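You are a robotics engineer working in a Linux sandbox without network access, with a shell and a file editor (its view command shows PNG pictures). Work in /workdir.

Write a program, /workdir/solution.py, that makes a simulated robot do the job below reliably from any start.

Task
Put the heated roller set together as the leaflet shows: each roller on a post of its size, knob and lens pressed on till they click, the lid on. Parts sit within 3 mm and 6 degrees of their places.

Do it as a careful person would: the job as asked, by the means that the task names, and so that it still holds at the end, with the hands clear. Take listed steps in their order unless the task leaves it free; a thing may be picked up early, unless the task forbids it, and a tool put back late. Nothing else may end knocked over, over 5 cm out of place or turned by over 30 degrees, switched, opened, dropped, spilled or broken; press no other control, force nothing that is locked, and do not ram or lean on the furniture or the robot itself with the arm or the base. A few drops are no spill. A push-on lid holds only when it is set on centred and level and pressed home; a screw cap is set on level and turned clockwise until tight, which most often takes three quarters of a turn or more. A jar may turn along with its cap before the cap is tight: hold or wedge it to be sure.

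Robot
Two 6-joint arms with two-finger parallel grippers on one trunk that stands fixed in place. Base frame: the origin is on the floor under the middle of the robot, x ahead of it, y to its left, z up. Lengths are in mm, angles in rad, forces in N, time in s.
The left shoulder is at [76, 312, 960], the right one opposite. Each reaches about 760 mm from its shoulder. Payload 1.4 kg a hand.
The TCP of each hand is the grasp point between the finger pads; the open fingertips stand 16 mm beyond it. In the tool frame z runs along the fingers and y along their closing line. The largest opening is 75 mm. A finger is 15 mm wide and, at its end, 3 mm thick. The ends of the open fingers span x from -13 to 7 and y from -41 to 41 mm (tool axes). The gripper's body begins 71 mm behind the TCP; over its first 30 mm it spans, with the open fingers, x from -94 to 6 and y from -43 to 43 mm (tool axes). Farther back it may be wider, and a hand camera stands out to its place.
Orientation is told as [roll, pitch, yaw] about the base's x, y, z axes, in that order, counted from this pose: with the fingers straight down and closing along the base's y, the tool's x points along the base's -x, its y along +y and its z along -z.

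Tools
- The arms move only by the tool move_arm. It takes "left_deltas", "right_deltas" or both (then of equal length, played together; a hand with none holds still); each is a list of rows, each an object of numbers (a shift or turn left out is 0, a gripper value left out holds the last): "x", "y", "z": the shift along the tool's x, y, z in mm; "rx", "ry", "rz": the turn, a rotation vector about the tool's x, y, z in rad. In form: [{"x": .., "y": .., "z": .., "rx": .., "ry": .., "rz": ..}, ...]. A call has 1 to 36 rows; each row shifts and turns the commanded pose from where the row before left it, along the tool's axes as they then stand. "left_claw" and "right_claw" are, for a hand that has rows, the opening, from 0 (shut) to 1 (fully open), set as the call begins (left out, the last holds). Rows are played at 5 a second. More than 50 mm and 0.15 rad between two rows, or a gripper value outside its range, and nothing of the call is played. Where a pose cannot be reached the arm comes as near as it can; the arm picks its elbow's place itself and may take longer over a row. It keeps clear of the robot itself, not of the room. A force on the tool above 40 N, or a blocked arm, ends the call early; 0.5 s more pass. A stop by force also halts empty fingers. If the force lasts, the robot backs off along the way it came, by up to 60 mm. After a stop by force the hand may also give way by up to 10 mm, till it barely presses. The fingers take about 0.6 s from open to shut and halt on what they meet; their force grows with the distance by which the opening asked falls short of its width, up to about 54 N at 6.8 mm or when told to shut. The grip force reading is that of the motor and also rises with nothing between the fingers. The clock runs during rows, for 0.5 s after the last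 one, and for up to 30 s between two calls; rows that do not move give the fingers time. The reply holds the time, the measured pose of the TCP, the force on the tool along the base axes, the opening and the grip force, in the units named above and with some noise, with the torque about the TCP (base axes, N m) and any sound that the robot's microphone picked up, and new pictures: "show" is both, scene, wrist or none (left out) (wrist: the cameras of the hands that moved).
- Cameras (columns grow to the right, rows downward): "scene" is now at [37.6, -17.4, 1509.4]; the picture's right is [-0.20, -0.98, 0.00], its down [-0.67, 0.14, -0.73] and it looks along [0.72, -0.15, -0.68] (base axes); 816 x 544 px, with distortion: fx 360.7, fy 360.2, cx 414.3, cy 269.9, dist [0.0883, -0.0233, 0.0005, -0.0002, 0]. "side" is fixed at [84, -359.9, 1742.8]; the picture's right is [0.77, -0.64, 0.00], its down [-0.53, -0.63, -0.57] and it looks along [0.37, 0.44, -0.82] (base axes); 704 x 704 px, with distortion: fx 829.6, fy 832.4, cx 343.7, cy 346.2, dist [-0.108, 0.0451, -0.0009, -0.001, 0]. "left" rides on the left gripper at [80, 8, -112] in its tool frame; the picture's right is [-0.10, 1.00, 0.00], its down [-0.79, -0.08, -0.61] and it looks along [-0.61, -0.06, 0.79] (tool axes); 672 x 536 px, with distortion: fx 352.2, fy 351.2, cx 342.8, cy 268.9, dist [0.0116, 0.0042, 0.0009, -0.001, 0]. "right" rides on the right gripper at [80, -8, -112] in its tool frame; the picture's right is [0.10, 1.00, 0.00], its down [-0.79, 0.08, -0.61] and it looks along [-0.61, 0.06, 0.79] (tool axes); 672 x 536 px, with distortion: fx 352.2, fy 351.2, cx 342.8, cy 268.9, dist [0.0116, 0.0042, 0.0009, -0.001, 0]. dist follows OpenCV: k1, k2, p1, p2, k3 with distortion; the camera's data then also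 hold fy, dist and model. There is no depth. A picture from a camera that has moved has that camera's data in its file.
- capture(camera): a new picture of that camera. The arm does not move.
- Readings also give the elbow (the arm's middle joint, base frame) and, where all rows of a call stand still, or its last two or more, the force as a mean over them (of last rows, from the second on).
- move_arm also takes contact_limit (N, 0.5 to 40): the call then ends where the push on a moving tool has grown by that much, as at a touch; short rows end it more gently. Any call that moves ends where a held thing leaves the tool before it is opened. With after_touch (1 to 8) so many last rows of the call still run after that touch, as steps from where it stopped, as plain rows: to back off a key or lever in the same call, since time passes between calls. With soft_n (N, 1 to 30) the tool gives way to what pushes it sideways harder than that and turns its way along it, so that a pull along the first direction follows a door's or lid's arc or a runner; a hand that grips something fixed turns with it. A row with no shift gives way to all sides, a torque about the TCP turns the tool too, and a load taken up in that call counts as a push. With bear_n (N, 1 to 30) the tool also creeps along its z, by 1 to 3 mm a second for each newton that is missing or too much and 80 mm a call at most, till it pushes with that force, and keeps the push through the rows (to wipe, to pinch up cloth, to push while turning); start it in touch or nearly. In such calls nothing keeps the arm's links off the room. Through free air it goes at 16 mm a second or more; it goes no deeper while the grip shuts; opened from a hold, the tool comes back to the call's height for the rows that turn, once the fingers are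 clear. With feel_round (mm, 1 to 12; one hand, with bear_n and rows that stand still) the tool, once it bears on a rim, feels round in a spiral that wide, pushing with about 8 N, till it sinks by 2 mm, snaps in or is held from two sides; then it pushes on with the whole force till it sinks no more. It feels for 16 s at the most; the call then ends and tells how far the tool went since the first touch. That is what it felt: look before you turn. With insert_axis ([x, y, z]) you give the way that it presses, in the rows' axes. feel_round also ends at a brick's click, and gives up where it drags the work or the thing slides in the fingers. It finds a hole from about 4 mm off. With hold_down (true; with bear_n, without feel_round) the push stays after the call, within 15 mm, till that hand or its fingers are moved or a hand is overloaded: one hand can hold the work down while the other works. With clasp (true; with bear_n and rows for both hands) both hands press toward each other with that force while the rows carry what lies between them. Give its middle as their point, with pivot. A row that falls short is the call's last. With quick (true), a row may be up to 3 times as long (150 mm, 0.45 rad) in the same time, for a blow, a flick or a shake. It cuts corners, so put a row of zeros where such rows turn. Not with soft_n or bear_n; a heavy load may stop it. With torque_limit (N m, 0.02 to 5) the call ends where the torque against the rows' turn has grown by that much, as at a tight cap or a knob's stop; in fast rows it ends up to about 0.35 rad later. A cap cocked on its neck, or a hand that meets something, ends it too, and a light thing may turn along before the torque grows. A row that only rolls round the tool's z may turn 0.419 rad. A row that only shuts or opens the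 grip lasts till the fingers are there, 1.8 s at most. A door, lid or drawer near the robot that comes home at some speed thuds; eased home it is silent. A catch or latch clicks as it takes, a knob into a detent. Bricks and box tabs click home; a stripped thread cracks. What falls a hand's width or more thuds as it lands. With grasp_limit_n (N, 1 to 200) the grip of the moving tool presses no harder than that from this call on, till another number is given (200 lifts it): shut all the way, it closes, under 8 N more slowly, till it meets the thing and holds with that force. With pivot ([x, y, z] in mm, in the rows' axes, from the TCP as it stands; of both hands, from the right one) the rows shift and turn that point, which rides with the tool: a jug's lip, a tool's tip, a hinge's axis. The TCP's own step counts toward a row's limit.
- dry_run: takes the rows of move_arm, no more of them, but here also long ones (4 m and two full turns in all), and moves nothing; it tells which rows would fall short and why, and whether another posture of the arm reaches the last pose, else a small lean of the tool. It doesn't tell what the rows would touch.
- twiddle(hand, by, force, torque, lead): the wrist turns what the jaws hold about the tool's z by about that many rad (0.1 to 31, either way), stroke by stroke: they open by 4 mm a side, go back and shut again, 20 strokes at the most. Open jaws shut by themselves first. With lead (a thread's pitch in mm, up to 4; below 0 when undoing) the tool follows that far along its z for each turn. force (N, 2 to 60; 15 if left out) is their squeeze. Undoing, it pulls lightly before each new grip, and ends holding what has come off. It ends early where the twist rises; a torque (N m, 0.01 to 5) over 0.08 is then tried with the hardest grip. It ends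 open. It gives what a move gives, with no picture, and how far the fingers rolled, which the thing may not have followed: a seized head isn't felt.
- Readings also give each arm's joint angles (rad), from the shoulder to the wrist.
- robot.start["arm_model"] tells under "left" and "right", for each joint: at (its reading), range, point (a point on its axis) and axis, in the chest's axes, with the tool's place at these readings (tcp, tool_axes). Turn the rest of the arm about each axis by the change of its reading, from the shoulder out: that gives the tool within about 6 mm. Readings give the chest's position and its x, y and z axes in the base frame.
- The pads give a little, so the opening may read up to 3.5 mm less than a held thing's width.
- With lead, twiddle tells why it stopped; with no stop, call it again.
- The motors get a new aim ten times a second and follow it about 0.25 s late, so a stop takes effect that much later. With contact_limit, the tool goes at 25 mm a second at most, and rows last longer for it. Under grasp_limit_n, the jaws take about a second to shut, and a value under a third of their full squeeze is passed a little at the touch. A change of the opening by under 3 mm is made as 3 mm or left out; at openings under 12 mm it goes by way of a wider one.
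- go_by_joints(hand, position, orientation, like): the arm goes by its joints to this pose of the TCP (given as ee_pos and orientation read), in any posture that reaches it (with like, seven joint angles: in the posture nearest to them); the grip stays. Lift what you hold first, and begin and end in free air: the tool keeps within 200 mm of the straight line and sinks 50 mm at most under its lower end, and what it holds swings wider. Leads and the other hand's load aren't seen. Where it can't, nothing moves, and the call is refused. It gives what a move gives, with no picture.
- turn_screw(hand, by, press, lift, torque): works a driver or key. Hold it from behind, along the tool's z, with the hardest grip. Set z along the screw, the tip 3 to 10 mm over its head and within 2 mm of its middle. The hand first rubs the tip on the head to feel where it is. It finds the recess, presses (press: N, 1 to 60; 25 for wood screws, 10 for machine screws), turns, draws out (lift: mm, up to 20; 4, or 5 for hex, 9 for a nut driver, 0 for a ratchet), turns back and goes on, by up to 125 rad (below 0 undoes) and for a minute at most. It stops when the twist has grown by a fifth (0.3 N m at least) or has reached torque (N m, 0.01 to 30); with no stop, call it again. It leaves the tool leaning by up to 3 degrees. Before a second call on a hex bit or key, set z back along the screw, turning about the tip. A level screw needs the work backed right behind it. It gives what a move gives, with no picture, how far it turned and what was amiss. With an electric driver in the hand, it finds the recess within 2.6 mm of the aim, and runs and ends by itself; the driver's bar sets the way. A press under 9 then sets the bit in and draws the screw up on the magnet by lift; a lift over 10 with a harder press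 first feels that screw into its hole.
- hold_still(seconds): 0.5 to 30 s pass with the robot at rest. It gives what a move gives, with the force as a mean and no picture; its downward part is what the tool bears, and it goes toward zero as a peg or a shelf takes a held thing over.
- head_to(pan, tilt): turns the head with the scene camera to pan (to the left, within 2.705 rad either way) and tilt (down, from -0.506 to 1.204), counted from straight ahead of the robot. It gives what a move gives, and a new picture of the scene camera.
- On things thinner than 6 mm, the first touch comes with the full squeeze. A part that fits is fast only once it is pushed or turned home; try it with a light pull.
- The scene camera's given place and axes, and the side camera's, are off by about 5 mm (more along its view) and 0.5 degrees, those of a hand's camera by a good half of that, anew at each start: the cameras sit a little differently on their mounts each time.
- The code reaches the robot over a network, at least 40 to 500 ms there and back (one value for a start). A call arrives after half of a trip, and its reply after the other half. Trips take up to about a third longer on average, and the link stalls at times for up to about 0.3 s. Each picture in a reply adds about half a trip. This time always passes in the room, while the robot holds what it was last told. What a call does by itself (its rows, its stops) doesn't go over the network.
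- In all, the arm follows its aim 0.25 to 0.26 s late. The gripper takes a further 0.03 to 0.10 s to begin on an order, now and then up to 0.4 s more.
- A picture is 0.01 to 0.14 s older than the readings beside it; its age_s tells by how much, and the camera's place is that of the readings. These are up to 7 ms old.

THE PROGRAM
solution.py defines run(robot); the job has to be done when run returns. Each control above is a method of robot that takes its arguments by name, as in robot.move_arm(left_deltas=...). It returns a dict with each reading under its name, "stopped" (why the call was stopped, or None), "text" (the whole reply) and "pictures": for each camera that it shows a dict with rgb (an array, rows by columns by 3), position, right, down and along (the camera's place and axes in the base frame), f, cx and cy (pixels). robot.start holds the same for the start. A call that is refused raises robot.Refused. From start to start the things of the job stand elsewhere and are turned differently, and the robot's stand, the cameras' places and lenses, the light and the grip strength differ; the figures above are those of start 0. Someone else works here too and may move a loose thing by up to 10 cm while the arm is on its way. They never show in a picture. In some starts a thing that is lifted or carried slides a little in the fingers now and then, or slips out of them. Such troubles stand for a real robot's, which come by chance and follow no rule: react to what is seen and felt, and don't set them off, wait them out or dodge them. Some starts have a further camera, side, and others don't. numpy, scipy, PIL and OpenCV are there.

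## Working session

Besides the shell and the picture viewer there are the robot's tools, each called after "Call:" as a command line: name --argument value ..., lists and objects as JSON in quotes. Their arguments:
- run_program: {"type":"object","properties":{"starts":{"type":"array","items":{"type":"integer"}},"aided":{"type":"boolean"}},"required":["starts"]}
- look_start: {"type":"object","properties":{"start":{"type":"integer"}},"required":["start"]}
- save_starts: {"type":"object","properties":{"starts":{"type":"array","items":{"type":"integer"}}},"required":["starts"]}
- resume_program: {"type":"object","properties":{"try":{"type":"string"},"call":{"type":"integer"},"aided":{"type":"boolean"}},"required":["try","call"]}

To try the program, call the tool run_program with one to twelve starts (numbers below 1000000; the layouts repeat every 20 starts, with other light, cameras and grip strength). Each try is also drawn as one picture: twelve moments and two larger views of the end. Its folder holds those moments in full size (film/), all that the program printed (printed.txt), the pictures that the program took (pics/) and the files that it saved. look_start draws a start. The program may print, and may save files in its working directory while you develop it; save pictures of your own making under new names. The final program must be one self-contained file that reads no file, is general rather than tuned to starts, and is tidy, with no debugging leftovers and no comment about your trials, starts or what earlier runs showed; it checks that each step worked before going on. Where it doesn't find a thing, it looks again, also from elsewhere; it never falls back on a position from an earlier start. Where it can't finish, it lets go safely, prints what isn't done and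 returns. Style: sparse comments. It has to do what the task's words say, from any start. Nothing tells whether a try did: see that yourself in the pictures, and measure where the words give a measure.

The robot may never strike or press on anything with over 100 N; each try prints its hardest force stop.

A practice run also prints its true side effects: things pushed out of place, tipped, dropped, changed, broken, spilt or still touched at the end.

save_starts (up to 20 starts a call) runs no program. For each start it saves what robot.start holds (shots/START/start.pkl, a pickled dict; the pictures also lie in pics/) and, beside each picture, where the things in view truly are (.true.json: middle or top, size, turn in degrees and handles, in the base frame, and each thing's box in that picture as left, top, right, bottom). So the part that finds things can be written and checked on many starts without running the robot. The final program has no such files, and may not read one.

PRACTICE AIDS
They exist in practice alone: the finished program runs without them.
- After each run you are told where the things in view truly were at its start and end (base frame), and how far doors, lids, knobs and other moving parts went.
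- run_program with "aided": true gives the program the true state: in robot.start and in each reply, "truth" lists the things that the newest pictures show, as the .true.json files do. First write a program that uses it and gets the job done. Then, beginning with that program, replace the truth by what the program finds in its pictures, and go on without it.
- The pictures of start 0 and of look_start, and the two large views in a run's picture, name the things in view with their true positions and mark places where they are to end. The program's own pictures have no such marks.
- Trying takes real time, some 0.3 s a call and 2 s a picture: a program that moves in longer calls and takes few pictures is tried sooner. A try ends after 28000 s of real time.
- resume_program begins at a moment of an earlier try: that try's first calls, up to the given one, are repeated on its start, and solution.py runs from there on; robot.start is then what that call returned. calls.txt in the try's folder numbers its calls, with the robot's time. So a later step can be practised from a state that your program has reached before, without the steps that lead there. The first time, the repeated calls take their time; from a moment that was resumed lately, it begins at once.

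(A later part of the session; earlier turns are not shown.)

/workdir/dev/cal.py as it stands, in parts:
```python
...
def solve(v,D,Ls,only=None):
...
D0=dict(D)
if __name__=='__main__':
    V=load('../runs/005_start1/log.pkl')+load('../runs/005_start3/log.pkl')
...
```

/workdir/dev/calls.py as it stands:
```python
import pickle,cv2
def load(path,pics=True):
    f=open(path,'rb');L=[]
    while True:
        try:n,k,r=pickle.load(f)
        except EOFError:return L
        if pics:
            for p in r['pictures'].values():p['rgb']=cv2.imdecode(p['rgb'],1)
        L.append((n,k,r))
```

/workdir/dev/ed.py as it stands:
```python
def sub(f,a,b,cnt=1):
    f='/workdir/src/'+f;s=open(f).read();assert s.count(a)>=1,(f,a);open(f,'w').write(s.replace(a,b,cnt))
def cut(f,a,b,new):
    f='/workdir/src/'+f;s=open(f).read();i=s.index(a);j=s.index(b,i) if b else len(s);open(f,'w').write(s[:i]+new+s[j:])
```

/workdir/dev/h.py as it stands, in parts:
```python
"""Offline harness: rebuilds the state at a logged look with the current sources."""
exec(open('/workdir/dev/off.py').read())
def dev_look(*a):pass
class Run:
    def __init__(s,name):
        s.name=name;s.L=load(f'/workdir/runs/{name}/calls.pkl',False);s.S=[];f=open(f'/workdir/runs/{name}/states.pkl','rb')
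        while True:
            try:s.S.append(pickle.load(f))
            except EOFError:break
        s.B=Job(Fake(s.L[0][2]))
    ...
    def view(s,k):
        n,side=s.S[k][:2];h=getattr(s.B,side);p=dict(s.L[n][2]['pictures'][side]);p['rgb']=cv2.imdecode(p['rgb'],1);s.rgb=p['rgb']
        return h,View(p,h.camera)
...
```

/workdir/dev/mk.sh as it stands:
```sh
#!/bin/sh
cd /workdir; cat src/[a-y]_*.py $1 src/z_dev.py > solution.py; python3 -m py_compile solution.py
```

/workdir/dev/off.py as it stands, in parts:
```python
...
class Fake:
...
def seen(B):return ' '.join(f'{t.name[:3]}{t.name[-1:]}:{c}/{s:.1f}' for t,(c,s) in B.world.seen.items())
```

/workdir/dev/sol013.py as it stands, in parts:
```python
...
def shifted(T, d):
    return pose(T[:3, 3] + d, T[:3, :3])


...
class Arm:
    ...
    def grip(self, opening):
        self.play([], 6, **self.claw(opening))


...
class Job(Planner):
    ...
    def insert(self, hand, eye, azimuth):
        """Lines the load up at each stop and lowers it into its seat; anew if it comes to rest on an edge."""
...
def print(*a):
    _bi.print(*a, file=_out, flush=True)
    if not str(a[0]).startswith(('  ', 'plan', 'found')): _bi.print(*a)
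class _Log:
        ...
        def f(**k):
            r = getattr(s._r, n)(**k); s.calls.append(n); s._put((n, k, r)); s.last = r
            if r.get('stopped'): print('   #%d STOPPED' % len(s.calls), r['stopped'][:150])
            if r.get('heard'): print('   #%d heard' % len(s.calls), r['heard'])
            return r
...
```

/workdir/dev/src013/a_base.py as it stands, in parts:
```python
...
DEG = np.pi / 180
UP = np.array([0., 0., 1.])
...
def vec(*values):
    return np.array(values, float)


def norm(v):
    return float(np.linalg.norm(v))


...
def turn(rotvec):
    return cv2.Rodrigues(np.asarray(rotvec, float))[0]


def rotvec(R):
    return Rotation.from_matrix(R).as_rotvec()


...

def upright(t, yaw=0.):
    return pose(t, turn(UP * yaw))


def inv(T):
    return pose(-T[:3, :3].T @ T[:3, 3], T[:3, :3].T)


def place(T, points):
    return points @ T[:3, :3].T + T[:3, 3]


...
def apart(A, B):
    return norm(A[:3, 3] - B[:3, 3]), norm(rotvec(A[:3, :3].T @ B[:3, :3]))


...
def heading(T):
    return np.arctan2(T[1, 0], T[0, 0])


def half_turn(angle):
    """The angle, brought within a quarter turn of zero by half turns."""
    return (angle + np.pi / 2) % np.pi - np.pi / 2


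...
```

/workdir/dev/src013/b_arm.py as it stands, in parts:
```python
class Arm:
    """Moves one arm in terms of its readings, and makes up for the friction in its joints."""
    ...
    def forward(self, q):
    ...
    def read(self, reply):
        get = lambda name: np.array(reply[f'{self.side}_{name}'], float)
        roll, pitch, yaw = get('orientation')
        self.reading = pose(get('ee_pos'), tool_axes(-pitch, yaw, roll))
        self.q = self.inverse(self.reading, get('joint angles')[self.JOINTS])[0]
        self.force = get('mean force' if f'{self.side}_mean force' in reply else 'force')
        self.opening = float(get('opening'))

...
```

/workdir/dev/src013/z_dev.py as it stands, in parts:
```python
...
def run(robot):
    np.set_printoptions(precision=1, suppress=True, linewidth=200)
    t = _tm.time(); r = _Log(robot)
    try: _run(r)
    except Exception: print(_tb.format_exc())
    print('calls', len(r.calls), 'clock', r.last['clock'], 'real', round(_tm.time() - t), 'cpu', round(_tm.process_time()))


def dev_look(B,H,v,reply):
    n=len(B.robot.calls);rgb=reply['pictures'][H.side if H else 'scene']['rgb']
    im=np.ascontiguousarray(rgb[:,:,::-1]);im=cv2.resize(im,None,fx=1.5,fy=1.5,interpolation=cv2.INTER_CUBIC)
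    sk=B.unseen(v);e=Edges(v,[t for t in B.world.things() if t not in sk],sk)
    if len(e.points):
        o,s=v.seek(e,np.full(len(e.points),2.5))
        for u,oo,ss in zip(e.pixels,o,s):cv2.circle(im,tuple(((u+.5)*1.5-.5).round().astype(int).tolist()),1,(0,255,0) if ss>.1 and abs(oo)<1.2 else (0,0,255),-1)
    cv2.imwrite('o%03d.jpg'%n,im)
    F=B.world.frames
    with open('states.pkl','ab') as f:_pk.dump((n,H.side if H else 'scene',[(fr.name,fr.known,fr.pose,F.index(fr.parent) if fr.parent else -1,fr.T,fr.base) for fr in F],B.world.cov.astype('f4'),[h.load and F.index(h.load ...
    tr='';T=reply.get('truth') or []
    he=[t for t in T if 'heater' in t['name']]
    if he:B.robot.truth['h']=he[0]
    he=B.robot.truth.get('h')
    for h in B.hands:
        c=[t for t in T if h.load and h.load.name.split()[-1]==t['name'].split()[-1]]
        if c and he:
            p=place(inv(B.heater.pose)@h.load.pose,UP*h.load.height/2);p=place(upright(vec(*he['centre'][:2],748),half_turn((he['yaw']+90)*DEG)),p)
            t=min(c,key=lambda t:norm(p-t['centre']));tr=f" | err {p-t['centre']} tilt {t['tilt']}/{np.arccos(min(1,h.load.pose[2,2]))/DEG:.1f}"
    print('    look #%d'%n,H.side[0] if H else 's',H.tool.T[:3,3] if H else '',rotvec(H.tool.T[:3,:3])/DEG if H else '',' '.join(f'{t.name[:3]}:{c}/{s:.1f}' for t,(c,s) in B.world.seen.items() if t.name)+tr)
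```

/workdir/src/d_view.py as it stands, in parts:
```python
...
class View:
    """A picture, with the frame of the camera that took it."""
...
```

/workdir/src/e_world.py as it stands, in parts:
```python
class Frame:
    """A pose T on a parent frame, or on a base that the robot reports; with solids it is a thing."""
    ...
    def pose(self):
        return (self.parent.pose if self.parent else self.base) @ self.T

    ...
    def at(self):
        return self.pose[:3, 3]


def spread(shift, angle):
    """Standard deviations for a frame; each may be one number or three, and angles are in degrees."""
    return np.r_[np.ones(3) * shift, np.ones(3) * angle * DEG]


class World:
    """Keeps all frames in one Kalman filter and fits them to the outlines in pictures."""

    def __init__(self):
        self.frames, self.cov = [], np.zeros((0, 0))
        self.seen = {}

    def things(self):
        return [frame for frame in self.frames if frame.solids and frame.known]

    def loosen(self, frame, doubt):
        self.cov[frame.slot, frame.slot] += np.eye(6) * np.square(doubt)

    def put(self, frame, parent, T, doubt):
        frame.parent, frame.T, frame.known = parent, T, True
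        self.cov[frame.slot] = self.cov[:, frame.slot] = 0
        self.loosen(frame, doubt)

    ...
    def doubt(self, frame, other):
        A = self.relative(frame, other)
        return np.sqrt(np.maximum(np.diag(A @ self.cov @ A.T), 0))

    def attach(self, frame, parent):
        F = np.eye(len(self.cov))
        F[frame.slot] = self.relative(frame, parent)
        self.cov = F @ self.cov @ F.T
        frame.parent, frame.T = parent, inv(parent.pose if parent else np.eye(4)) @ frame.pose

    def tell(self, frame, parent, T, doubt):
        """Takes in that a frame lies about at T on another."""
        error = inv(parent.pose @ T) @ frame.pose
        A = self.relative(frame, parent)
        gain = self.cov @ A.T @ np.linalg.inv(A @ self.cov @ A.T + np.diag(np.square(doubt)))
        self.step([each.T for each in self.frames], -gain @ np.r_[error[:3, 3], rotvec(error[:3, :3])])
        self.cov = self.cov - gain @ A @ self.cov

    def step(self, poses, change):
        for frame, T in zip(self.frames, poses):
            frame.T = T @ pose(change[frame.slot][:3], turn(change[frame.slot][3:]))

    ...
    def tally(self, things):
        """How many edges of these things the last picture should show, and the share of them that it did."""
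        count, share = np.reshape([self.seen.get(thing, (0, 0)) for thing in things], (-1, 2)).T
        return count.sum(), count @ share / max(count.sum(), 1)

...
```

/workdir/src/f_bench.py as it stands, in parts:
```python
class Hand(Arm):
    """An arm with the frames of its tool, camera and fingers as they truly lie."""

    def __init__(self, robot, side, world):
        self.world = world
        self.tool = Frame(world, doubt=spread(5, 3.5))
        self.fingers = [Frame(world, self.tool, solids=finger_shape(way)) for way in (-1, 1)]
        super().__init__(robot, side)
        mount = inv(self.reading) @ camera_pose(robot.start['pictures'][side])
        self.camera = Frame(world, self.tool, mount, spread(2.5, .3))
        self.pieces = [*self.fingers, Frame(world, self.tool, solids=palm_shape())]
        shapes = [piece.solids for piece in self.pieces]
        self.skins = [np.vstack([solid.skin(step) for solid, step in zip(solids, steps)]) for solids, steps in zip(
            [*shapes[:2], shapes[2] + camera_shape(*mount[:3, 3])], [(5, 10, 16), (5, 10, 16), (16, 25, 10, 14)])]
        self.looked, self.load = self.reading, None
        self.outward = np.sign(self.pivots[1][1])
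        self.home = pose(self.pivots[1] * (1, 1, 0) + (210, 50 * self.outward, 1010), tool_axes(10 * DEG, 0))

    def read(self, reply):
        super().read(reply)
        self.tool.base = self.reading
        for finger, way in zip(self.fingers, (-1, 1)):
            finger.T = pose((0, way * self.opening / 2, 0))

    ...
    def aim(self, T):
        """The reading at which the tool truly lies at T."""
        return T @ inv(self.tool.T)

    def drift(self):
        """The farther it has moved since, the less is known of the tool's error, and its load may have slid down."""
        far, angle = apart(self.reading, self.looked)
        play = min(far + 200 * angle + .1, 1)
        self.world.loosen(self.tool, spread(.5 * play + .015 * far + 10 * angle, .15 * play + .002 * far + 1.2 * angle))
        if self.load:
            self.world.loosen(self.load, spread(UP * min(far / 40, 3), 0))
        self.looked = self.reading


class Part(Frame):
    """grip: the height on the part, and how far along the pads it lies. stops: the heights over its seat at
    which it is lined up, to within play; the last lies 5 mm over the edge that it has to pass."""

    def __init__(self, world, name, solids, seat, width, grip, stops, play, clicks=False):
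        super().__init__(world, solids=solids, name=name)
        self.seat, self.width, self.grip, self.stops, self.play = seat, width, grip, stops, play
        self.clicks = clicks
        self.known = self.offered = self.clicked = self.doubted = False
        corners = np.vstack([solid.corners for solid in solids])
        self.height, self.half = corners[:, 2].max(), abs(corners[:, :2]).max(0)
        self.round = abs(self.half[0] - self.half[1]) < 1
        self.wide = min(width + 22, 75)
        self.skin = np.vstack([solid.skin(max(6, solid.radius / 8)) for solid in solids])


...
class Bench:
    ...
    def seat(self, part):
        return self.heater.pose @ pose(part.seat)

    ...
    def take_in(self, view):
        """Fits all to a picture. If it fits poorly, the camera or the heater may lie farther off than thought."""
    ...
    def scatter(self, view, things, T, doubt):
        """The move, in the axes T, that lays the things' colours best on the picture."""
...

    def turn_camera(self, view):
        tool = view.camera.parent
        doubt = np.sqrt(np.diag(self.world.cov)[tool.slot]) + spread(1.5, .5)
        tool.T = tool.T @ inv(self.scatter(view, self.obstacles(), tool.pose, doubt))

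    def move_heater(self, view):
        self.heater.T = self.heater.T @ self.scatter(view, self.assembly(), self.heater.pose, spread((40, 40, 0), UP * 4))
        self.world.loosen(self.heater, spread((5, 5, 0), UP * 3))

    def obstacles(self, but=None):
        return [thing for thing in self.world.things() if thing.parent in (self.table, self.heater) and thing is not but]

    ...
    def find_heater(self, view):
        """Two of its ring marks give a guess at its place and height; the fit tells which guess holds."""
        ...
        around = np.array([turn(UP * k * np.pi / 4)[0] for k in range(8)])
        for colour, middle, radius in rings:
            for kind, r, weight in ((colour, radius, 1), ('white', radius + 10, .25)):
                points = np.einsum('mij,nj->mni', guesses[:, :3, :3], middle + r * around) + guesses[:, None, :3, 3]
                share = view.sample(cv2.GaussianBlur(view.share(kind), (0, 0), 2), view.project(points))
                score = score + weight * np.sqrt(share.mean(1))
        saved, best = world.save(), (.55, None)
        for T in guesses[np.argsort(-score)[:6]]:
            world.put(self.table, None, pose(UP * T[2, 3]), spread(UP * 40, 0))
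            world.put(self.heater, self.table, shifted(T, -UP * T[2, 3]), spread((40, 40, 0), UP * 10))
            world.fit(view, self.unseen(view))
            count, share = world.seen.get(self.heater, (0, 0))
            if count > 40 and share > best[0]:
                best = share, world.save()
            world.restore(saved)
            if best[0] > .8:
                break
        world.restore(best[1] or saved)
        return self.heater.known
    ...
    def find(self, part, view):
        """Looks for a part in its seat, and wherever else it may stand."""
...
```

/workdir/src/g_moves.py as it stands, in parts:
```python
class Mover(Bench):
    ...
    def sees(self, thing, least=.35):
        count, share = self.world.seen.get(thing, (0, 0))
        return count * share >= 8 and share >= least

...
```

```bash
cd /workdir; cat > dev/joff.py <<'E'
import sys,pickle,numpy as np
sys.path.insert(0,'/workdir/dev')
from calls import load
np.set_printoptions(precision=1,suppress=True,linewidth=200)
G={};exec(open('/workdir/src/a_base.py').read()+open('/workdir/src/b_arm.py').read(),G);globals().update(G)
allr={}
for d in sys.argv[1:]:
    L=load(d+'/calls.pkl',False);S=[];f=open(d+'/states.pkl','rb')
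    while True:
        try:S.append(pickle.load(f))
        except EOFError:break
    class R:start=L[0][2]
    for side,k in(('left',0),('right',5)):
        A=Arm(R,side);rows=[]
        for n,s,F,cov,loads in S:
            he=[t for t in L[n][2].get('truth',[]) if 'heater' in t['name']]
            if he:H=he[0]
            if s!=side or n<7 or n>245:continue
            A.read(L[n][2]);J=A.forward(A.q)[1];Rt=A.reading[:3,:3].T
            hp=[f[2] for f in F if f[0]=='heater'][0]
            T=inv(A.reading)@upright((*H['centre'][:2],748),half_turn((H['yaw']+90)*DEG))@inv(hp)@F[k][2]
            Jb=np.vstack([Rt@J[:3],Rt@J[3:]]);e=np.r_[T[:3,3],rotvec(T[:3,:3])]
            rows.append((Jb,e,A.reading,J,n))
        if len(rows)<10:continue
        W=np.r_[1,1,1,150,150,150];sd=lambda v:np.sqrt((v.reshape(-1,6)**2).mean(0))/W*np.r_[1,1,1,57,57,57]
        Y=np.concatenate([r[1]*W for r in rows]);out=''
        for name,fn,pr in(('const',lambda r:np.eye(6),[20]*3+[.1]*3),('joint',lambda r:np.c_[r[0],np.eye(6)],[.05]*6+[3]*3+[.01]*3),
              ('+sag',lambda r:np.c_[r[0],np.eye(6),r[0]*r[3][2]/500],[.05]*6+[3]*3+[.01]*3+[.02]*6),
              ('+base',lambda r:np.c_[r[0],np.eye(6),np.vstack([r[2][:3,:3].T,np.zeros((3,3))])],[.05]*6+[3]*3+[.01]*3+[10]*3)):
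            X=np.vstack([fn(r)*W[:,None] for r in rows]);th=np.linalg.solve(X.T@X+np.diag(4/np.square(pr)),X.T@Y)
            allr.setdefault(name,[]).append(sd(Y-X@th))
            if name=='joint':out=f'{sd(Y-X@th)} th {th[:6]*57.3} {th[6:9]} {th[9:]*57.3}'
        print(d[5:],side[0],len(rows),out)
for k,v in allr.items():print(k,np.median(v,0))
E
python3 dev/joff.py runs/013_start{8,9,11,12,14,16,19}
```

```text
013_start8 l 54 [2.  3.2 2.4 0.3 0.2 0.3] th [ 0.1 -1.   1.4 -2.2 -0.2  1.7] [ 3.6  0.4 -6.5] [-0.3 -2.1 -0.1]
013_start8 r 21 [1.7 1.5 1.6 0.5 0.3 0.3] th [-1.1  1.6 -1.3  1.7 -1.   1.5] [-1.2  1.3 -2.6] [0.1 0.2 0. ]
013_start9 l 60 [1.1 2.8 0.9 0.2 0.2 0.2] th [ 0.7  1.2 -1.4  1.2  3.4  0.9] [-1.1 -2.8 -3.6] [-0.1 -0.4  0. ]
013_start9 r 15 [1.1 1.4 1.  0.2 0.2 0.3] th [ 0.3  0.3  0.1 -0.4  0.9  1.2] [ 0.6 -0.2 -4. ] [ 0.  -0.1  0.1]
013_start11 l 69 [1.1 2.2 0.9 0.4 0.2 0.5] th [ 0.5  0.2  0.1 -0.5  1.6  3.5] [ 0.2  0.5 -5.2] [-0.  -1.3 -0.2]
013_start12 l 59 [2.4 4.3 1.8 0.2 0.3 0.2] th [-0.5  2.6 -2.4  3.  -0.4 -1.2] [-3.4  1.4 -3.5] [0.2 0.1 0. ]
013_start12 r 12 [1.5 1.3 0.7 0.3 0.1 0.2] th [-0.4  0.8 -0.3  0.2 -0.6  0.5] [-1.1 -2.7 -4.8] [-0.3  0.   0.1]
013_start14 l 58 [1.5 1.9 0.8 0.9 0.2 0.7] th [-0.4  1.2 -0.9  0.4 -0.5  1.9] [ 0.5  1.5 -5.3] [-0.  -0.6 -0.1]
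013_start14 r 14 [1.2 1.1 1.5 0.2 0.1 0.4] th [ 0.4  0.4  0.1 -0.7  1.1  0.6] [ 1.3 -1.6 -4.7] [-0.1 -0.3  0.1]
013_start16 l 56 [1.1 1.5 1.1 0.3 0.3 0.3] th [ 0.6 -0.   0.3 -1.1  1.5  1.8] [ 2.   0.5 -5. ] [ 0.2 -1.1 -0.1]
013_start16 r 23 [18.1  8.2  7.2  0.7  0.1  0.9] th [ 0.6  1.   1.4 -4.1  0.3  1.4] [-8.2 -1.5 -9.8] [0.3 0.6 0.1]
013_start19 l 66 [1.  2.1 0.7 0.2 0.2 0.3] th [ 0.   0.8 -0.4  0.   0.4  0.2] [-0.1  0.6 -4.7] [ 0.  -0.4 -0. ]
const [1.9 2.2 1.3 0.4 0.2 0.4]
joint [1.4 2.  1.1 0.3 0.2 0.3]
+sag [1.2 2.  1.  0.3 0.2 0.3]
+base [1.  1.4 0.9 0.3 0.2 0.3]
```

```bash
cd /workdir; cat > /tmp/e2.py <<'E'
import sys;sys.path.insert(0,'/workdir/dev')
from ed import *
sub('a_base.py',"def upright(","""def numbers(T):
    return np.r_[T[:3, 3], rotvec(T[:3, :3])]


def upright(""")
sub('e_world.py',"-gain @ np.r_[error[:3, 3], rotvec(error[:3, :3])])","-gain @ numbers(error))")
sub('e_world.py',"    def step(self, poses, change):","""    def follow(self, frame, source, A):
        \"\"\"Moves a frame by A times the six numbers of another.\"\"\"
        change = A @ numbers(source.T)
        frame.T = frame.T @ pose(change[:3], turn(change[3:]))
        self.cov[frame.slot] += A @ self.cov[source.slot]
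        self.cov[:, frame.slot] += self.cov[:, source.slot] @ A.T

    def step(self, poses, change):""")
sub('f_bench.py',"""    \"\"\"An arm with the frames of its tool, camera and fingers as they truly lie.\"\"\"
""","""    \"\"\"An arm with the frames of its tool, camera and fingers as they truly lie. The wrist's frame holds
    what the six joints' offsets and the mount make of the reading, the tool's the rest of the error.\"\"\"
    REST = spread(2.5, .5)
""")
sub('f_bench.py',"""        self.tool = Frame(world, doubt=spread(5, 3.5))
""","""        self.offsets, self.effect = Frame(world, doubt=vec(.8, 1, 1.2, 2, 2, 3) * DEG), 0
        self.wrist = Frame(world, doubt=spread(4, 1))
        self.tool = Frame(world, self.wrist, doubt=self.REST)
""")
sub('f_bench.py',"self.tool.base = self.reading","self.wrist.base = self.reading")
sub('f_bench.py',"return T @ inv(self.tool.T)","return T @ inv(self.tool.pose) @ self.reading")
cut('f_bench.py',"    def drift(self):","class Part(","""    def drift(self):
        \"\"\"Carries the tool's error over to a new posture. On the way its load may have slid down.\"\"\"
        far, angle = apart(self.reading, self.looked)
        way, world = far + 200 * angle, self.world
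        effect = np.kron(np.eye(2), self.reading[:3, :3].T) @ self.forward(self.q)[1]
        world.follow(self.wrist, self.offsets, effect - self.effect)
        kept = np.exp(-(way / 300) ** 2)
        world.follow(self.tool, self.tool, (kept - 1) * np.eye(6))
        world.loosen(self.tool, self.REST * np.sqrt(1 - kept ** 2) + spread(.5, .15) * min(way + .1, 1))
        if self.load:
            world.loosen(self.load, spread(UP * min(far / 40, 3), 0))
        self.looked, self.effect = self.reading, effect


""")
cut('f_bench.py',"    def turn_camera(","    def move_heater(","""    def turn_camera(self, view):
        tool, world, cov = view.camera.parent, self.world, self.world.cov
        move = self.scatter(view, self.obstacles(), tool.pose, world.doubt(tool, self.heater) + spread(1.5, .5))
        world.tell(tool, self.heater, inv(self.heater.pose) @ tool.pose @ inv(move), spread(.1, .01))
        world.cov = cov

""")
sub('z_dev.py',"H.tool.T[:3,3] if H else '',rotvec(H.tool.T[:3,:3])/DEG if H else ''","numbers(inv(H.reading)@H.tool.pose)*np.r_[1,1,1,57,57,57],H.tool.T[:3,3]")
E
python3 /tmp/e2.py
cat > dev/seq.py <<'E'
"""Runs the current filter through all looks of a logged run."""
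exec(open('/workdir/dev/off.py').read())
def dev_look(*a):pass
def through(name,stop=9999,each=None,quiet=False):
    L=load(f'/workdir/runs/{name}/calls.pkl',False);B=Job(Fake(L[0][2]));W=B.world;pend=None;H=None;st=[];errs=[];rel=None
    for i,(n,k,r) in enumerate(L[1:stop+1],1):
        for h in B.hands:
            h.read(r);c=k.get(h.side+'_claw')
            if c==0 and h.opening>8:pend=h,min([p for p in B.parts if p.known],key=lambda p:norm(place(p.pose,UP*p.grip[0])-h.tool.at));W.loosen(pend[1],spread((1.2,1.2,.3),1))
            if c and h.load:
                p,h.load=h.load,None
                if norm(p.at[:2]-B.seat(p)[:2,3])<20:W.attach(p,B.heater);W.loosen(p,spread(1.5,2));W.loosen(B.heater,spread((.7,.7,0),UP*.3));rel=p;p.offered=True
                else:W.attach(p,B.table);W.loosen(p,spread(1,3));W.tell(p,B.table,upright(p.T[:3,3]*(1,1,0),heading(p.T)),spread((99,99,.3),(.1,.1,99)))
        for t in r.get('truth',[]):
            if 'heater' in t['name']:H=t
        if not r['pictures']:continue
        side=list(r['pictures'])[0];h=getattr(B,side);p=dict(r['pictures'][side]);rgb=p['rgb']=cv2.imdecode(p['rgb'],1)
        far=apart(h.reading,h.looked)[0] if h.looked is getattr(h,'lk',None) else 999
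        for e in B.hands:e.drift()
        h.lk=h.looked;v=View(p,h.camera)
        if not B.heater.known:
            B.find_heater(v)
            for p in B.parts:B.find(p,v)
            continue
        T0=inv(B.heater.pose)@h.tool.pose;d=W.doubt(h.tool,B.heater);B.take_in(v);inn=numbers(inv(T0)@inv(B.heater.pose)@h.tool.pose);u=np.r_[1,1,1,57,57,57]
        if i<12:
            for p in B.parts:p.known or B.find(p,v)
        if rel and B.sees(rel,.6) and norm(rel.T[:3,3]-rel.seat)<4:W.put(rel,B.heater,pose(rel.seat,rel.T[:3,:3] if not rel.round else np.eye(3)),spread(.6,.6))
        rel=None;tr=''
        for e in B.hands:
            c=[t for t in r.get('truth',[]) if e.load and e.load.name.split()[-1]==t['name'].split()[-1]]
            if c and H:
                q=place(upright(vec(*H['centre'][:2],748),half_turn((H['yaw']+90)*DEG))@inv(B.heater.pose)@e.load.pose,UP*e.load.height/2);er=q-min(c,key=lambda t:norm(q-t['centre']))['centre'];tr=f'| err {er}';errs.append(er)
        sh=W.tally(B.obstacles())[1]
        if far>60:st.append(np.r_[inn*u,inn/d,sh])
        if not quiet and (far>60 and (abs(inn/d).max()>2.5) or sh<.6 or tr and norm(er)>3.5):print(i,side[0],'inn',inn*u,'sd',d*u,' '.join(f'{t.name[:3]}:{c}/{s:.1f}' for t,(c,s) in W.seen.items() if t.name),tr)
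        if each:each(B,i,h,v,rgb,r)
        if pend:h,p=pend;W.attach(p,h.tool);W.loosen(p,spread(.3,.5));h.load=p;pend=None
    st=np.array(st);print(name,'rms',np.sqrt((st[:,:12]**2).mean(0)),'share',st[:,12].mean().round(2),'err',np.sqrt((np.array(errs)**2).mean(0)),'heater',B.heater.at-(*H['centre'][:2],748))
    return B
if __name__=='__main__':
    for a in sys.argv[1:]:through(*[int(x) if x.isdigit() else x for x in a.split(':')])
E
(python3 dev/seq.py 013_start11:259 013_start8:225 013_start12 > /tmp/a.txt 2>&1 &  python3 dev/seq.py 013_start16 013_start9:217 013_start19 > /tmp/b.txt 2>&1; wait); cut -c1-220 /tmp/a.txt /tmp/b.txt
```

```text
6 r inn [17.1  2.6 -4.   0.1  0.1  8.8] sd [12.3 10.  11.4  2.4  2.7  3.4] hea:96/0.6 lar:45/1.0 lar:43/0.8 med:45/0.9 med:47/0.9 sma:49/0.9 sma:48/0.9 pin:44/1.0 len:12/1.0 kno:23/1.0 lid:144/1.0 
16 l inn [ 1.1  0.7  0.3  0.1  0.1 -0.1] sd [3.2 3.8 3.5 0.6 0.6 0.6] hea:6/0.0 lar:134/0.6 | err [-2.1 14.3  1.4]
18 l inn [ 0. -0. -0.  0. -0. -0.] sd [0.9 1.  1.4 0.5 0.4 0.3] hea:32/0.0 lar:134/0.6 | err [-2.6 12.4  1.5]
24 l inn [ 0. -0. -0.  0. -0. -0.] sd [1.2 1.2 1.6 0.5 0.4 0.4] hea:35/0.0 lar:134/0.6 | err [-2.9 13.8  1.8]
62 l inn [ 0.8 -1.9 -1.  -0.  -0.2 -0. ] sd [3.2 3.3 3.2 0.7 0.7 0.7] lar:52/0.9 med:116/0.6 | err [-2.8 10.8  0.5]
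64 l inn [ 0.8  0.2  0.6  0.   0.1 -0. ] sd [1.  1.1 1.2 0.5 0.3 0.3] hea:33/0.0 lar:53/0.9 lar:37/0.0 med:116/0.6 | err [-2.5 11.6  1.3]
66 l inn [ 0.  -0.4  0.3  0.1  0.  -0. ] sd [0.8 0.9 1.1 0.5 0.4 0.3] hea:19/0.0 lar:55/0.9 lar:28/0.0 med:115/0.6 | err [-3.1 11.6  1. ]
73 l inn [-0.1  1.2 -0.3 -0.   0.  -0. ] sd [1.  1.2 1.3 0.5 0.4 0.4] hea:31/0.0 lar:53/0.9 lar:72/0.0 med:83/0.9 
82 l inn [-1.5 -8.2  1.5  0.3 -0.2  0. ] sd [3.1 3.1 3.1 0.7 0.7 0.7] hea:64/0.7 lar:38/0.0 lar:74/0.9 med:37/0.0 med:109/0.8 lid:50/0.8 | err [-0.9  0.2 -0.4]
100 l inn [ 0.5  1.1 -0.1 -0.2 -0.3 -0.1] sd [3.3 3.3 3.3 0.7 0.7 0.7] lar:41/1.0 med:43/0.9 sma:104/0.7 lid:21/0.2 | err [-2.1 10.3 -0.5]
102 l inn [ 1.1 -0.6  0.5  0.   0.2 -0. ] sd [0.9 0.9 1.2 0.5 0.4 0.3] hea:6/0.0 lar:46/0.9 lar:11/0.0 med:47/0.9 med:45/0.1 sma:103/0.7 lid:30/0.2 | err [-1.9 10.8 -0.2]
109 l inn [ 0.2  1.3 -0.2 -0.1 -0.1 -0.1] sd [0.9 1.1 1.1 0.5 0.3 0.3] hea:7/0.0 lar:46/0.9 lar:22/0.0 med:47/0.9 med:65/0.1 sma:67/0.9 lid:30/0.2 
118 l inn [-2.  -4.7  1.7 -0.1 -0.1 -0.2] sd [3.2 3.2 3.2 0.7 0.7 0.7] hea:25/0.3 lar:38/0.0 lar:63/0.8 med:37/0.1 med:70/1.0 sma:33/0.0 sma:99/0.8 lid:67/0.9 | err [-0.6  1.  -0.2]
120 l inn [1.2 0.6 0.5 0.2 0.1 0. ] sd [0.9 0.8 0.9 0.3 0.3 0.3] hea:30/0.6 lar:38/0.0 lar:73/0.8 med:34/0.1 med:84/0.9 sma:42/0.0 sma:99/0.7 lid:80/0.8 | err [-1.   0.1  0.7]
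137 l inn [-4.5  0.7  5.1 -0.2  0.4 -0.3] sd [3.3 3.2 3.3 0.7 0.7 0.7] med:25/0.3 med:126/1.0 sma:46/0.2 sma:129/0.9 pin:24/0.0 len:9/0.9 lid:183/0.8 | err [ 3.  -2.8  2.2]
139 l inn [ 0.6 -1.9  1.2  0.2  0.1  0.1] sd [0.9 0.9 0.9 0.3 0.3 0.3] med:133/0.4 sma:168/0.8 pin:23/0.5 len:15/0.9 kno:28/0.8 lid:158/0.7 | err [ 2.3 -3.1  4. ]
155 r inn [  7.2 -12.7  -0.7  -0.4  -0.7   0.5] sd [5.1 5.  4.4 0.9 1.  0.9] hea:1/0.0 sma:17/0.0 pin:18/0.3 len:36/0.4 kno:49/1.0 lid:118/0.8 
178 l inn [-0.3 -0.4 -0.1  0.   0.   0. ] sd [0.8 0.8 0.9 0.2 0.3 0.2] pin:20/0.0 len:20/0.7 kno:15/1.0 lid:4/1.0 
215 l inn [-1.1 -0.4  1.4 -0.   0.1 -0.1] sd [3.  3.  3.  0.7 0.6 0.7] hea:13/0.0 lar:23/0.0 lar:55/0.4 med:22/0.0 med:105/0.6 sma:47/0.0 sma:80/0.6 pin:18/0.0 kno:45/0.6 lid:173/0.9 | err [ 0.1  0.7 -0.9]
013_start11 rms [4.3 4.7 2.  0.3 0.2 1.7 0.8 1.3 0.6 0.4 0.3 0.6] share 0.75 err [1.8 6.9 1.3] heater [  3.1 -14.7   2.6]
16 l inn [ 0.7  1.2 -1.7  0.  -0.5 -0. ] sd [3.2 3.7 3.5 0.6 0.6 0.6] lar:130/0.6 | err [-0.8  0.   3.5]
163 r inn [ 0.2  1.2  0.4 -0.2 -0.1  0.1] sd [1.  1.1 1.2 0.4 0.3 0.3] lar:49/0.7 med:58/0.4 med:60/0.7 sma:54/0.4 sma:109/0.5 pin:66/0.1 lid:16/0.8 
224 r inn [ 2.8 -4.5  1.5  0.1  0.3 -0.3] sd [3.1 3.2 3.1 0.7 0.7 0.7] hea:19/0.9 lar:6/0.0 lar:42/0.7 med:39/1.0 sma:12/0.8 sma:56/0.5 pin:46/0.1 len:12/0.9 kno:48/0.6 lid:44/0.0 | err [ 0.6  0.4 -0.8]
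013_start8 rms [2.5 2.9 3.1 0.5 0.5 0.5 0.6 0.7 0.7 0.5 0.4 0.4] share 0.78 err [1.1 0.6 0.8] heater [10.1 -1.5 -1.5]
221 r inn [-1.  -1.9 -4.3 -0.3  0.1  0.1] sd [4.  3.7 4.1 0.8 0.8 0.8] lar:8/0.0 lar:2/0.0 med:2/0.0 med:5/0.0 sma:15/0.3 sma:51/0.5 pin:32/0.4 kno:65/0.8 lid:236/0.7 
227 r inn [ 0.7 -0.4 -0.9  0.4 -0.1  0. ] sd [0.9 0.9 1.  0.3 0.3 0.3] lar:6/0.0 lar:5/0.0 med:6/0.0 med:4/0.0 sma:30/0.8 pin:29/0.2 kno:49/0.6 lid:102/0.7 
229 r inn [ 3.2  3.7 -1.1  0.3  0.2 -0.2] sd [3.4 3.4 3.2 0.7 0.7 0.7] hea:22/0.9 lar:25/0.0 lar:32/1.0 med:6/1.0 med:6/0.0 sma:38/0.7 sma:46/0.5 pin:47/0.4 len:13/0.5 kno:47/0.6 lid:20/0.6 | err [ 1.6  1.5 -0.8]
270 r inn [-0.3  0.  -0.2 -0.1 -0.1  0.1] sd [2.9 3.2 2.8 0.7 0.8 0.6] pin:12/0.1 lid:237/0.7 | err [0.2 0.8 0.1]
013_start12 rms [2.3 3.2 1.8 0.3 0.2 0.3 0.5 0.9 0.5 0.4 0.3 0.4] share 0.79 err [1.1 1.  0.8] heater [-10.3  -0.4   0.8]
16 l inn [-1.5  0.3 -0.8  0.2  0.   0. ] sd [3.2 3.8 3.4 0.6 0.6 0.6] hea:4/0.0 lar:133/0.6 | err [-1.   8.3  4.6]
     took turn_camera 141 177
     took turn_camera 291 320
239 r inn [ 2.5 -0.2  1.7  0.2  0.3 -0.2] sd [3.2 3.2 3.1 0.7 0.7 0.7] hea:21/0.7 lar:7/0.0 lar:37/0.7 med:8/0.5 med:42/0.6 sma:32/0.7 sma:45/0.4 pin:42/0.2 len:14/0.8 kno:47/0.4 | err [ 0.4  0.7 -0.3]
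250 r inn [ 1.9 -0.5  1.   0.2  0.2  0.1] sd [1.  1.2 1.  0.3 0.3 0.3] hea:20/0.8 lar:21/0.0 lar:30/0.8 med:38/0.4 med:55/0.7 sma:8/0.9 sma:69/0.4 pin:31/0.2 len:13/0.8 kno:62/0.8 
013_start16 rms [1.8 2.5 1.6 0.4 0.3 0.8 0.4 0.7 0.4 0.3 0.2 0.4] share 0.81 err [1.1 1.8 1.1] heater [ 2.7 -6.9 -0.1]
17 l inn [ 1.2 -0.5  4.6 -0.3  0.2 -0.1] sd [3.2 3.8 3.4 0.6 0.6 0.6] hea:8/0.0 lar:133/0.6 | err [ 1.8  9.8 -2.7]
19 l inn [ 0.  -0.  -0.1  0.  -0.  -0. ] sd [1.2 1.1 1.3 0.5 0.6 0.3] hea:36/0.0 lar:134/0.6 | err [ 1.6  9.5 -2.4]
     took turn_camera 142 157
21 l inn [-0.6 -6.9  0.5  1.5  0.6 -0.8] sd [1.4 1.2 1.5 0.5 0.6 0.4] hea:28/0.5 lar:133/0.6 | err [ 0.7  1.7 -1.8]
55 l inn [ 1.6 -8.6 -0.3  0.4  0.2 -0.1] sd [3.2 3.4 3.2 0.7 0.7 0.7] lar:63/0.9 med:113/0.6 | err [-0.4  1.  -0.3]
131 l inn [-0.5 -3.7 -1.5 -0.1 -0.4  0.7] sd [3.5 3.5 3.7 0.7 0.8 0.8] lar:25/0.0 lar:37/0.2 med:49/0.5 med:101/0.7 sma:64/0.6 sma:107/0.7 pin:103/0.5 lid:46/0.5 | err [-0.4  0.8  0.3]
140 l inn [ 1.9  1.2  2.  -0.   0.1 -0. ] sd [1.  1.1 1.1 0.4 0.3 0.3] lar:27/0.1 lar:33/0.5 med:50/0.5 med:99/0.7 sma:63/0.6 sma:97/0.6 pin:62/0.3 lid:34/0.3 
216 r inn [ 1.3  0.   0.8  0.2  0.2 -0.3] sd [3.3 3.3 3.1 0.7 0.7 0.7] hea:21/1.0 lar:14/0.0 lar:32/1.0 med:11/0.5 med:34/0.6 sma:22/1.0 sma:41/0.4 pin:45/0.1 len:13/0.8 kno:50/0.2 | err [-0.6  0.3  0.2]
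013_start9 rms [2.6 4.  1.9 0.5 0.3 0.7 0.6 1.2 0.5 0.5 0.4 0.4] share 0.78 err [0.9 3.1 1. ] heater [-1.2 -8.1 -2.4]
255 r inn [-0.2  0.  -0.1 -0.  -0.1  0.1] sd [2.7 3.  2.7 0.6 0.7 0.6] pin:14/0.0 lid:253/0.8 | err [ 1.6 -1.  -0. ]
     took turn_camera 233 271
013_start19 rms [2.3 3.7 2.1 0.5 0.6 0.3 0.5 1.  0.4 0.5 0.3 0.4] share 0.81 err [1.  0.8 0.8] heater [-3.6 -1.9  2.3]
```

```bash
cd /workdir; cat > dev/j2.py <<'E'
import sys,pickle,numpy as np
sys.path.insert(0,'/workdir/dev')
from calls import load
np.set_printoptions(precision=1,suppress=True,linewidth=200)
G={};exec(open('/workdir/src/a_base.py').read()+open('/workdir/src/b_arm.py').read(),G);globals().update(G)
d=sys.argv[1];L=load(d+'/calls.pkl',False);S=[];f=open(d+'/states.pkl','rb')
while True:
    try:S.append(pickle.load(f))
    except EOFError:break
class R:start=L[0][2]
A=Arm(R,'left');qs=[]
for x in L:A.read(x[2]);qs.append(A.q)
qs=np.array(qs)
for n,s,F,cov,loads in S:
    he=[t for t in L[n][2].get('truth',[]) if 'heater' in t['name']]
    if he:H=he[0]
    if s!='left' or n>int(sys.argv[2]):continue
    A.read(L[n][2]);hp=[f[2] for f in F if f[0]=='heater'][0]
    P=upright((*H['centre'][:2],748),half_turn((H['yaw']+90)*DEG))@inv(hp)@F[0][2]
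    dq=np.diff(qs[:n+1],axis=0);last=[int(np.sign(c[abs(c)>.004][-1])) if (abs(c)>.004).any() else 0 for c in dq.T]
    print(n,A.reading[:3,3].round(),'err',P[:3,3]-A.reading[:3,3],rotvec(P[:3,:3]@A.reading[:3,:3].T)*57,'q',(A.q*57.3).round(),last,'L' if loads[0] else '')
E
python3 dev/j2.py runs/013_start11 100
```

```text
9 [505. 180. 848.] err [-2.3  0.4  3.9] [-1.9 -0.8  3.1] q [ 16.  22. 120.  -9.  92.   1.] [1, 1, 1, -1, 1, 1] 
11 [505. 186. 832.] err [-2.7 -2.2  4.2] [-2.  -0.9  2.9] q [ 15.  24. 123. -14.  92.  -1.] [-1, 1, 1, -1, 1, -1] 
14 [507. 189. 800.] err [-2.3 -2.1  4.4] [-1.9 -1.   2.9] q [ 15.  30. 124. -21.  92.  -1.] [-1, 1, 1, -1, 1, -1] 
16 [688. 217. 909.] err [-6.3 11.2  4.7] [-2.  -1.2  2.6] q [ 8. 55. 50. 28. 93. -1.] [-1, 1, -1, 1, 1, -1] L
18 [691. 215. 891.] err [-3.4 -2.2  3.2] [-1.9 -1.1  3. ] q [ 8. 57. 51. 25. 93. -1.] [-1, 1, 1, -1, 1, -1] L
24 [691. 231. 893.] err [-3.9 -3.2  2.9] [-1.9 -1.2  3. ] q [ 7. 56. 53. 25. 91. -2.] [-1, 1, -1, 1, 1, -1] L
31 [690. 231. 876.] err [-3.8 -2.8  1.6] [-1.8 -1.1  3.1] q [ 7. 56. 56. 21. 91. -1.] [-1, -1, -1, 1, 1, 1] 
33 [509. 259. 850.] err [-2.  -2.7  3.9] [-1.1 -1.5  3.3] q [  6.  25. 108.  12.  92.   0.] [-1, -1, 1, -1, 1, 1] 
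35 [505. 259. 830.] err [-2.2 -2.3  4. ] [-0.9 -1.6  3.5] q [  6.  27. 111.   8.  91.  -0.] [-1, 1, 1, -1, -1, -1] 
38 [503. 259. 800.] err [-1.8 -2.5  4. ] [-0.9 -1.7  3.5] q [  6.  31. 114.   1.  91.  -0.] [-1, 1, 1, -1, -1, 1] 
40 [622. 225. 906.] err [-2.  -0.3  3. ] [-1.1 -1.4  3.5] q [ 8. 48. 57. 41. 92.  1.] [1, 1, -1, 1, 1, 1] L
42 [627. 228. 893.] err [-2.5 -2.7  3.2] [-1.2 -1.4  3.5] q [ 8. 49. 59. 37. 91.  0.] [-1, 1, 1, -1, -1, -1] L
46 [627. 230. 890.] err [-2.8 -2.7  1.9] [-1.1 -1.3  3.4] q [ 8. 49. 60. 37. 92.  0.] [-1, 1, 1, -1, 1, -1] L
53 [624. 229. 876.] err [-2.9 -1.4  1.8] [-1.  -1.3  3.5] q [ 8. 49. 63. 34. 91.  0.] [-1, -1, -1, 1, -1, -1] 
55 [498. 131. 847.] err [-3.2  0.3  4. ] [-1.9 -1.   3.4] q [ 21.  24. 117.  -7.  89.  -2.] [1, -1, 1, -1, -1, -1] 
57 [505. 119. 832.] err [-3.2  0.5  3.8] [-1.9 -0.9  3.2] q [ 23.  28. 116. -11.  91.  -1.] [1, 1, -1, -1, 1, 1] 
60 [504. 119. 800.] err [-2.8  0.1  4.2] [-2.  -1.   3.2] q [ 23.  33. 118. -18.  91.  -1.] [1, 1, 1, -1, 1, 1] 
62 [687. 167. 905.] err [ 0.8 -3.2  3.8] [-2.2 -1.4  7.3] q [14. 59. 44. 31. 99.  8.] [-1, 1, -1, 1, 1, 1] L
64 [684. 180. 890.] err [-4.2 -3.5  1.6] [-1.9 -1.3  3. ] q [12. 56. 54. 24. 96.  3.] [-1, -1, 1, -1, -1, -1] L
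66 [686. 181. 893.] err [-4.2 -4.   1.6] [-2.  -1.4  3. ] q [12. 55. 54. 23. 96.  3.] [-1, -1, 1, -1, -1, -1] L
73 [685. 181. 880.] err [-3.9 -2.7  1.7] [-2.  -1.4  2.9] q [12. 55. 57. 20. 95.  3.] [-1, -1, -1, 1, -1, -1] 
75 [506.  67. 856.] err [-2.4 -0.3  3. ] [-1.4 -1.   3.5] q [27. 35. 92. 19. 87. -7.] [1, -1, 1, -1, -1, -1] 
77 [505.  59. 831.] err [-2.1 -0.3  3. ] [-1.3 -1.   3.5] q [28. 38. 93. 15. 89. -2.] [1, 1, 1, -1, 1, 1] 
80 [504.  56. 801.] err [-1.7 -0.4  3. ] [-1.4 -1.1  3.5] q [29. 41. 95.  9. 90. -1.] [1, 1, 1, -1, 1, 1] 
82 [627. 175. 908.] err [-2.5 -3.   2.8] [-1.2 -1.9  3.4] q [14. 53. 47. 46. 97.  8.] [-1, 1, -1, 1, 1, 1] L
84 [626. 180. 890.] err [-2.9 -3.4  1.8] [-1.1 -1.6  3.4] q [13. 52. 53. 41. 97.  7.] [-1, -1, 1, -1, -1, -1] L
91 [626. 180. 878.] err [-2.6 -2.8  1.8] [-1.1 -1.6  3.3] q [14. 53. 55. 38. 97.  7.] [-1, -1, -1, 1, 1, -1] 
93 [500. -38. 852.] err [-4.2  0.1  2.4] [-2.1 -0.3  3.1] q [37. 38. 96. -4. 89. -3.] [1, -1, 1, -1, -1, -1] 
95 [506. -42. 832.] err [-3.9  0.5  2.5] [-2.1 -0.2  3. ] q [37. 41. 96. -8. 89. -2.] [1, 1, 1, -1, 1, -1] 
98 [506. -44. 801.] err [-3.8  0.6  2.8] [-2.1 -0.3  3. ] q [ 38.  45.  97. -14.  90.  -2.] [1, 1, 1, -1, 1, -1] 
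100 [691. 130. 906.] err [-4.4 -3.   2.8] [-2.1 -1.7  2.9] q [ 17.  59.  45.  26. 101.   5.] [-1, 1, -1, 1, 1, 1] L
```

```bash
cd /workdir; cat > /tmp/e3.py <<'E'
import sys;sys.path.insert(0,'/workdir/dev')
from ed import *
sub('f_bench.py',"""            world.put(self.table, None, pose(UP * T[2, 3]), spread(UP * 40, 0))
            world.put(self.heater, self.table, shifted(T, -UP * T[2, 3]), spread((40, 40, 0), UP * 10))
""","""            world.put(self.table, None, T, spread(40, UP * 10))
            world.put(self.heater, self.table, np.eye(4), 0)
""")
sub('f_bench.py',"spread(.5, .15) * min(way + .1, 1))","spread(.3, .07) * min(way + .1, 16) ** .5)")
E
python3 /tmp/e3.py
(python3 dev/seq.py 013_start11:259 013_start8:225 013_start12 > /tmp/a.txt 2>&1 &  python3 dev/seq.py 013_start16 013_start9:217 013_start19 > /tmp/b.txt 2>&1; wait); cut -c1-220 /tmp/a.txt /tmp/b.txt
```

```text
16 l inn [-0.8 -0.4 -1.6  0.1 -0.4  0. ] sd [4.  5.6 4.4 0.8 0.8 0.8] lar:134/0.6 | err [-0.3  5.1  3.4]
137 l inn [-1.6  1.5  0.7 -0.3  0.1 -0.5] sd [4.  4.  4.  0.8 0.9 0.9] med:44/0.9 med:126/0.9 sma:45/0.6 sma:129/0.9 pin:23/0.0 len:10/0.9 lid:183/0.8 | err [ 3.1 -3.   2.1]
139 l inn [ 0.4 -2.5  1.4  0.2  0.1  0. ] sd [1.6 1.6 1.6 0.4 0.4 0.4] med:131/0.5 sma:169/0.8 pin:24/0.5 len:12/0.8 kno:28/0.8 lid:157/0.7 | err [ 2.3 -3.5  3.9]
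178 l inn [-0.3 -0.4 -0.1 -0.   0.1 -0. ] sd [1.5 1.5 1.5 0.4 0.4 0.4] pin:20/0.0 len:21/0.7 kno:15/1.0 lid:4/1.0 
013_start11 rms [3.6 1.9 1.3 0.4 0.2 1.6 0.5 0.4 0.3 0.4 0.2 0.5] share 0.82 err [1.1 1.5 1.3] heater [3.  2.  0.4]
16 l inn [ 1.   0.3 -3.5  0.1 -0.6 -0. ] sd [4.  5.1 4.4 0.8 0.8 0.8] lar:130/0.6 | err [-2.9  2.4  5.2]
163 r inn [ 0.2  1.2  0.4 -0.2 -0.1  0.1] sd [1.6 1.7 1.8 0.5 0.4 0.4] lar:49/0.7 med:58/0.4 med:60/0.7 sma:54/0.4 sma:109/0.5 pin:66/0.1 lid:16/0.8 
224 r inn [ 2.4 -3.1  1.5  0.1  0.3 -0.3] sd [3.9 4.  3.9 0.8 0.8 0.8] hea:19/0.9 lar:6/0.0 lar:42/0.7 med:39/1.0 sma:12/0.8 sma:56/0.5 pin:47/0.1 len:12/0.9 kno:48/0.6 lid:45/0.0 | err [ 0.5  0.4 -0.9]
013_start8 rms [2.  2.8 2.6 0.4 0.5 0.6 0.4 0.6 0.5 0.4 0.4 0.3] share 0.78 err [1.1 0.8 1.1] heater [  6.9 -11.5  -0.1]
221 r inn [-0.4 -1.5 -4.9 -0.1  0.1  0. ] sd [4.8 4.6 5.1 1.  0.9 0.9] lar:8/0.0 lar:3/0.0 med:2/0.0 med:1/0.0 sma:16/0.2 sma:51/0.5 pin:31/0.5 kno:65/0.8 lid:238/0.6 
229 r inn [ 2.2  3.1  0.2  0.3  0.3 -0.3] sd [4.1 4.2 4.  0.8 0.8 0.8] hea:22/0.8 lar:33/0.2 lar:32/1.0 med:6/1.0 sma:38/0.7 sma:46/0.5 pin:42/0.4 len:14/0.5 kno:47/0.6 lid:20/0.7 | err [ 1.6  1.7 -0.8]
270 r inn [-0.8  0.1 -0.5 -0.1 -0.2  0.1] sd [3.6 3.9 3.5 0.8 0.9 0.8] pin:12/0.1 lid:237/0.7 | err [1.  0.7 0.3]
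013_start12 rms [2.6 2.8 1.5 0.3 0.3 0.3 0.4 0.6 0.3 0.3 0.4 0.3] share 0.79 err [1.1 1.  0.8] heater [-12.7   6.9   0.8]
     took turn_camera 293 326
239 r inn [ 2.6 -1.7  1.8  0.1  0.3 -0.2] sd [3.9 4.  3.9 0.8 0.8 0.8] hea:21/0.7 lar:7/0.0 lar:36/0.7 med:8/0.5 med:42/0.6 sma:32/0.7 sma:46/0.4 pin:42/0.3 len:14/0.7 kno:47/0.5 | err [ 0.8  1.2 -0.6]
250 r inn [ 2.  -0.7  1.   0.2  0.1  0.1] sd [1.6 1.7 1.6 0.4 0.4 0.4] hea:20/0.9 lar:21/0.0 lar:30/0.8 med:38/0.4 med:55/0.7 sma:8/0.9 sma:69/0.5 pin:31/0.3 len:13/0.8 kno:51/0.8 
013_start16 rms [1.5 1.5 1.3 0.4 0.3 0.7 0.3 0.4 0.2 0.3 0.2 0.3] share 0.84 err [1.1 0.6 0.7] heater [2.3 1.  0.3]
131 l inn [-1.6 -0.3 -0.4 -0.1 -0.2  0.4] sd [4.3 4.3 4.5 0.9 0.9 0.9] lar:25/0.0 lar:37/0.2 med:49/0.5 med:100/0.7 sma:64/0.6 sma:107/0.7 pin:102/0.5 lid:48/0.5 | err [-0.4  0.7  0.2]
140 l inn [ 1.8  1.2  2.1 -0.   0.1 -0. ] sd [1.6 1.7 1.7 0.5 0.4 0.4] lar:27/0.1 lar:33/0.5 med:50/0.4 med:99/0.7 sma:63/0.6 sma:97/0.5 pin:61/0.2 lid:34/0.4 
216 r inn [ 1.3 -0.4  1.7  0.1  0.2 -0.3] sd [4.  4.1 3.9 0.8 0.8 0.8] hea:21/1.0 lar:14/0.0 lar:32/1.0 med:10/0.6 med:34/0.7 sma:22/1.0 sma:40/0.4 pin:44/0.1 len:13/0.8 kno:47/0.5 | err [ 0.5  1.5 -0.5]
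013_start9 rms [2.7 2.5 1.4 0.4 0.3 0.7 0.3 0.6 0.2 0.3 0.3 0.3] share 0.82 err [0.7 0.7 0.6] heater [-5.8  8.  -2.1]
255 r inn [-0.2  0.  -0.1 -0.  -0.1  0. ] sd [3.4 3.7 3.4 0.8 0.9 0.8] pin:14/0.1 lid:252/0.8 | err [ 1.9 -1.1 -0.7]
013_start19 rms [1.9 2.4 2.  0.5 0.6 0.3 0.3 0.5 0.3 0.4 0.3 0.3] share 0.82 err [1.  0.7 0.8] heater [-3.6 13.5  1.1]
```

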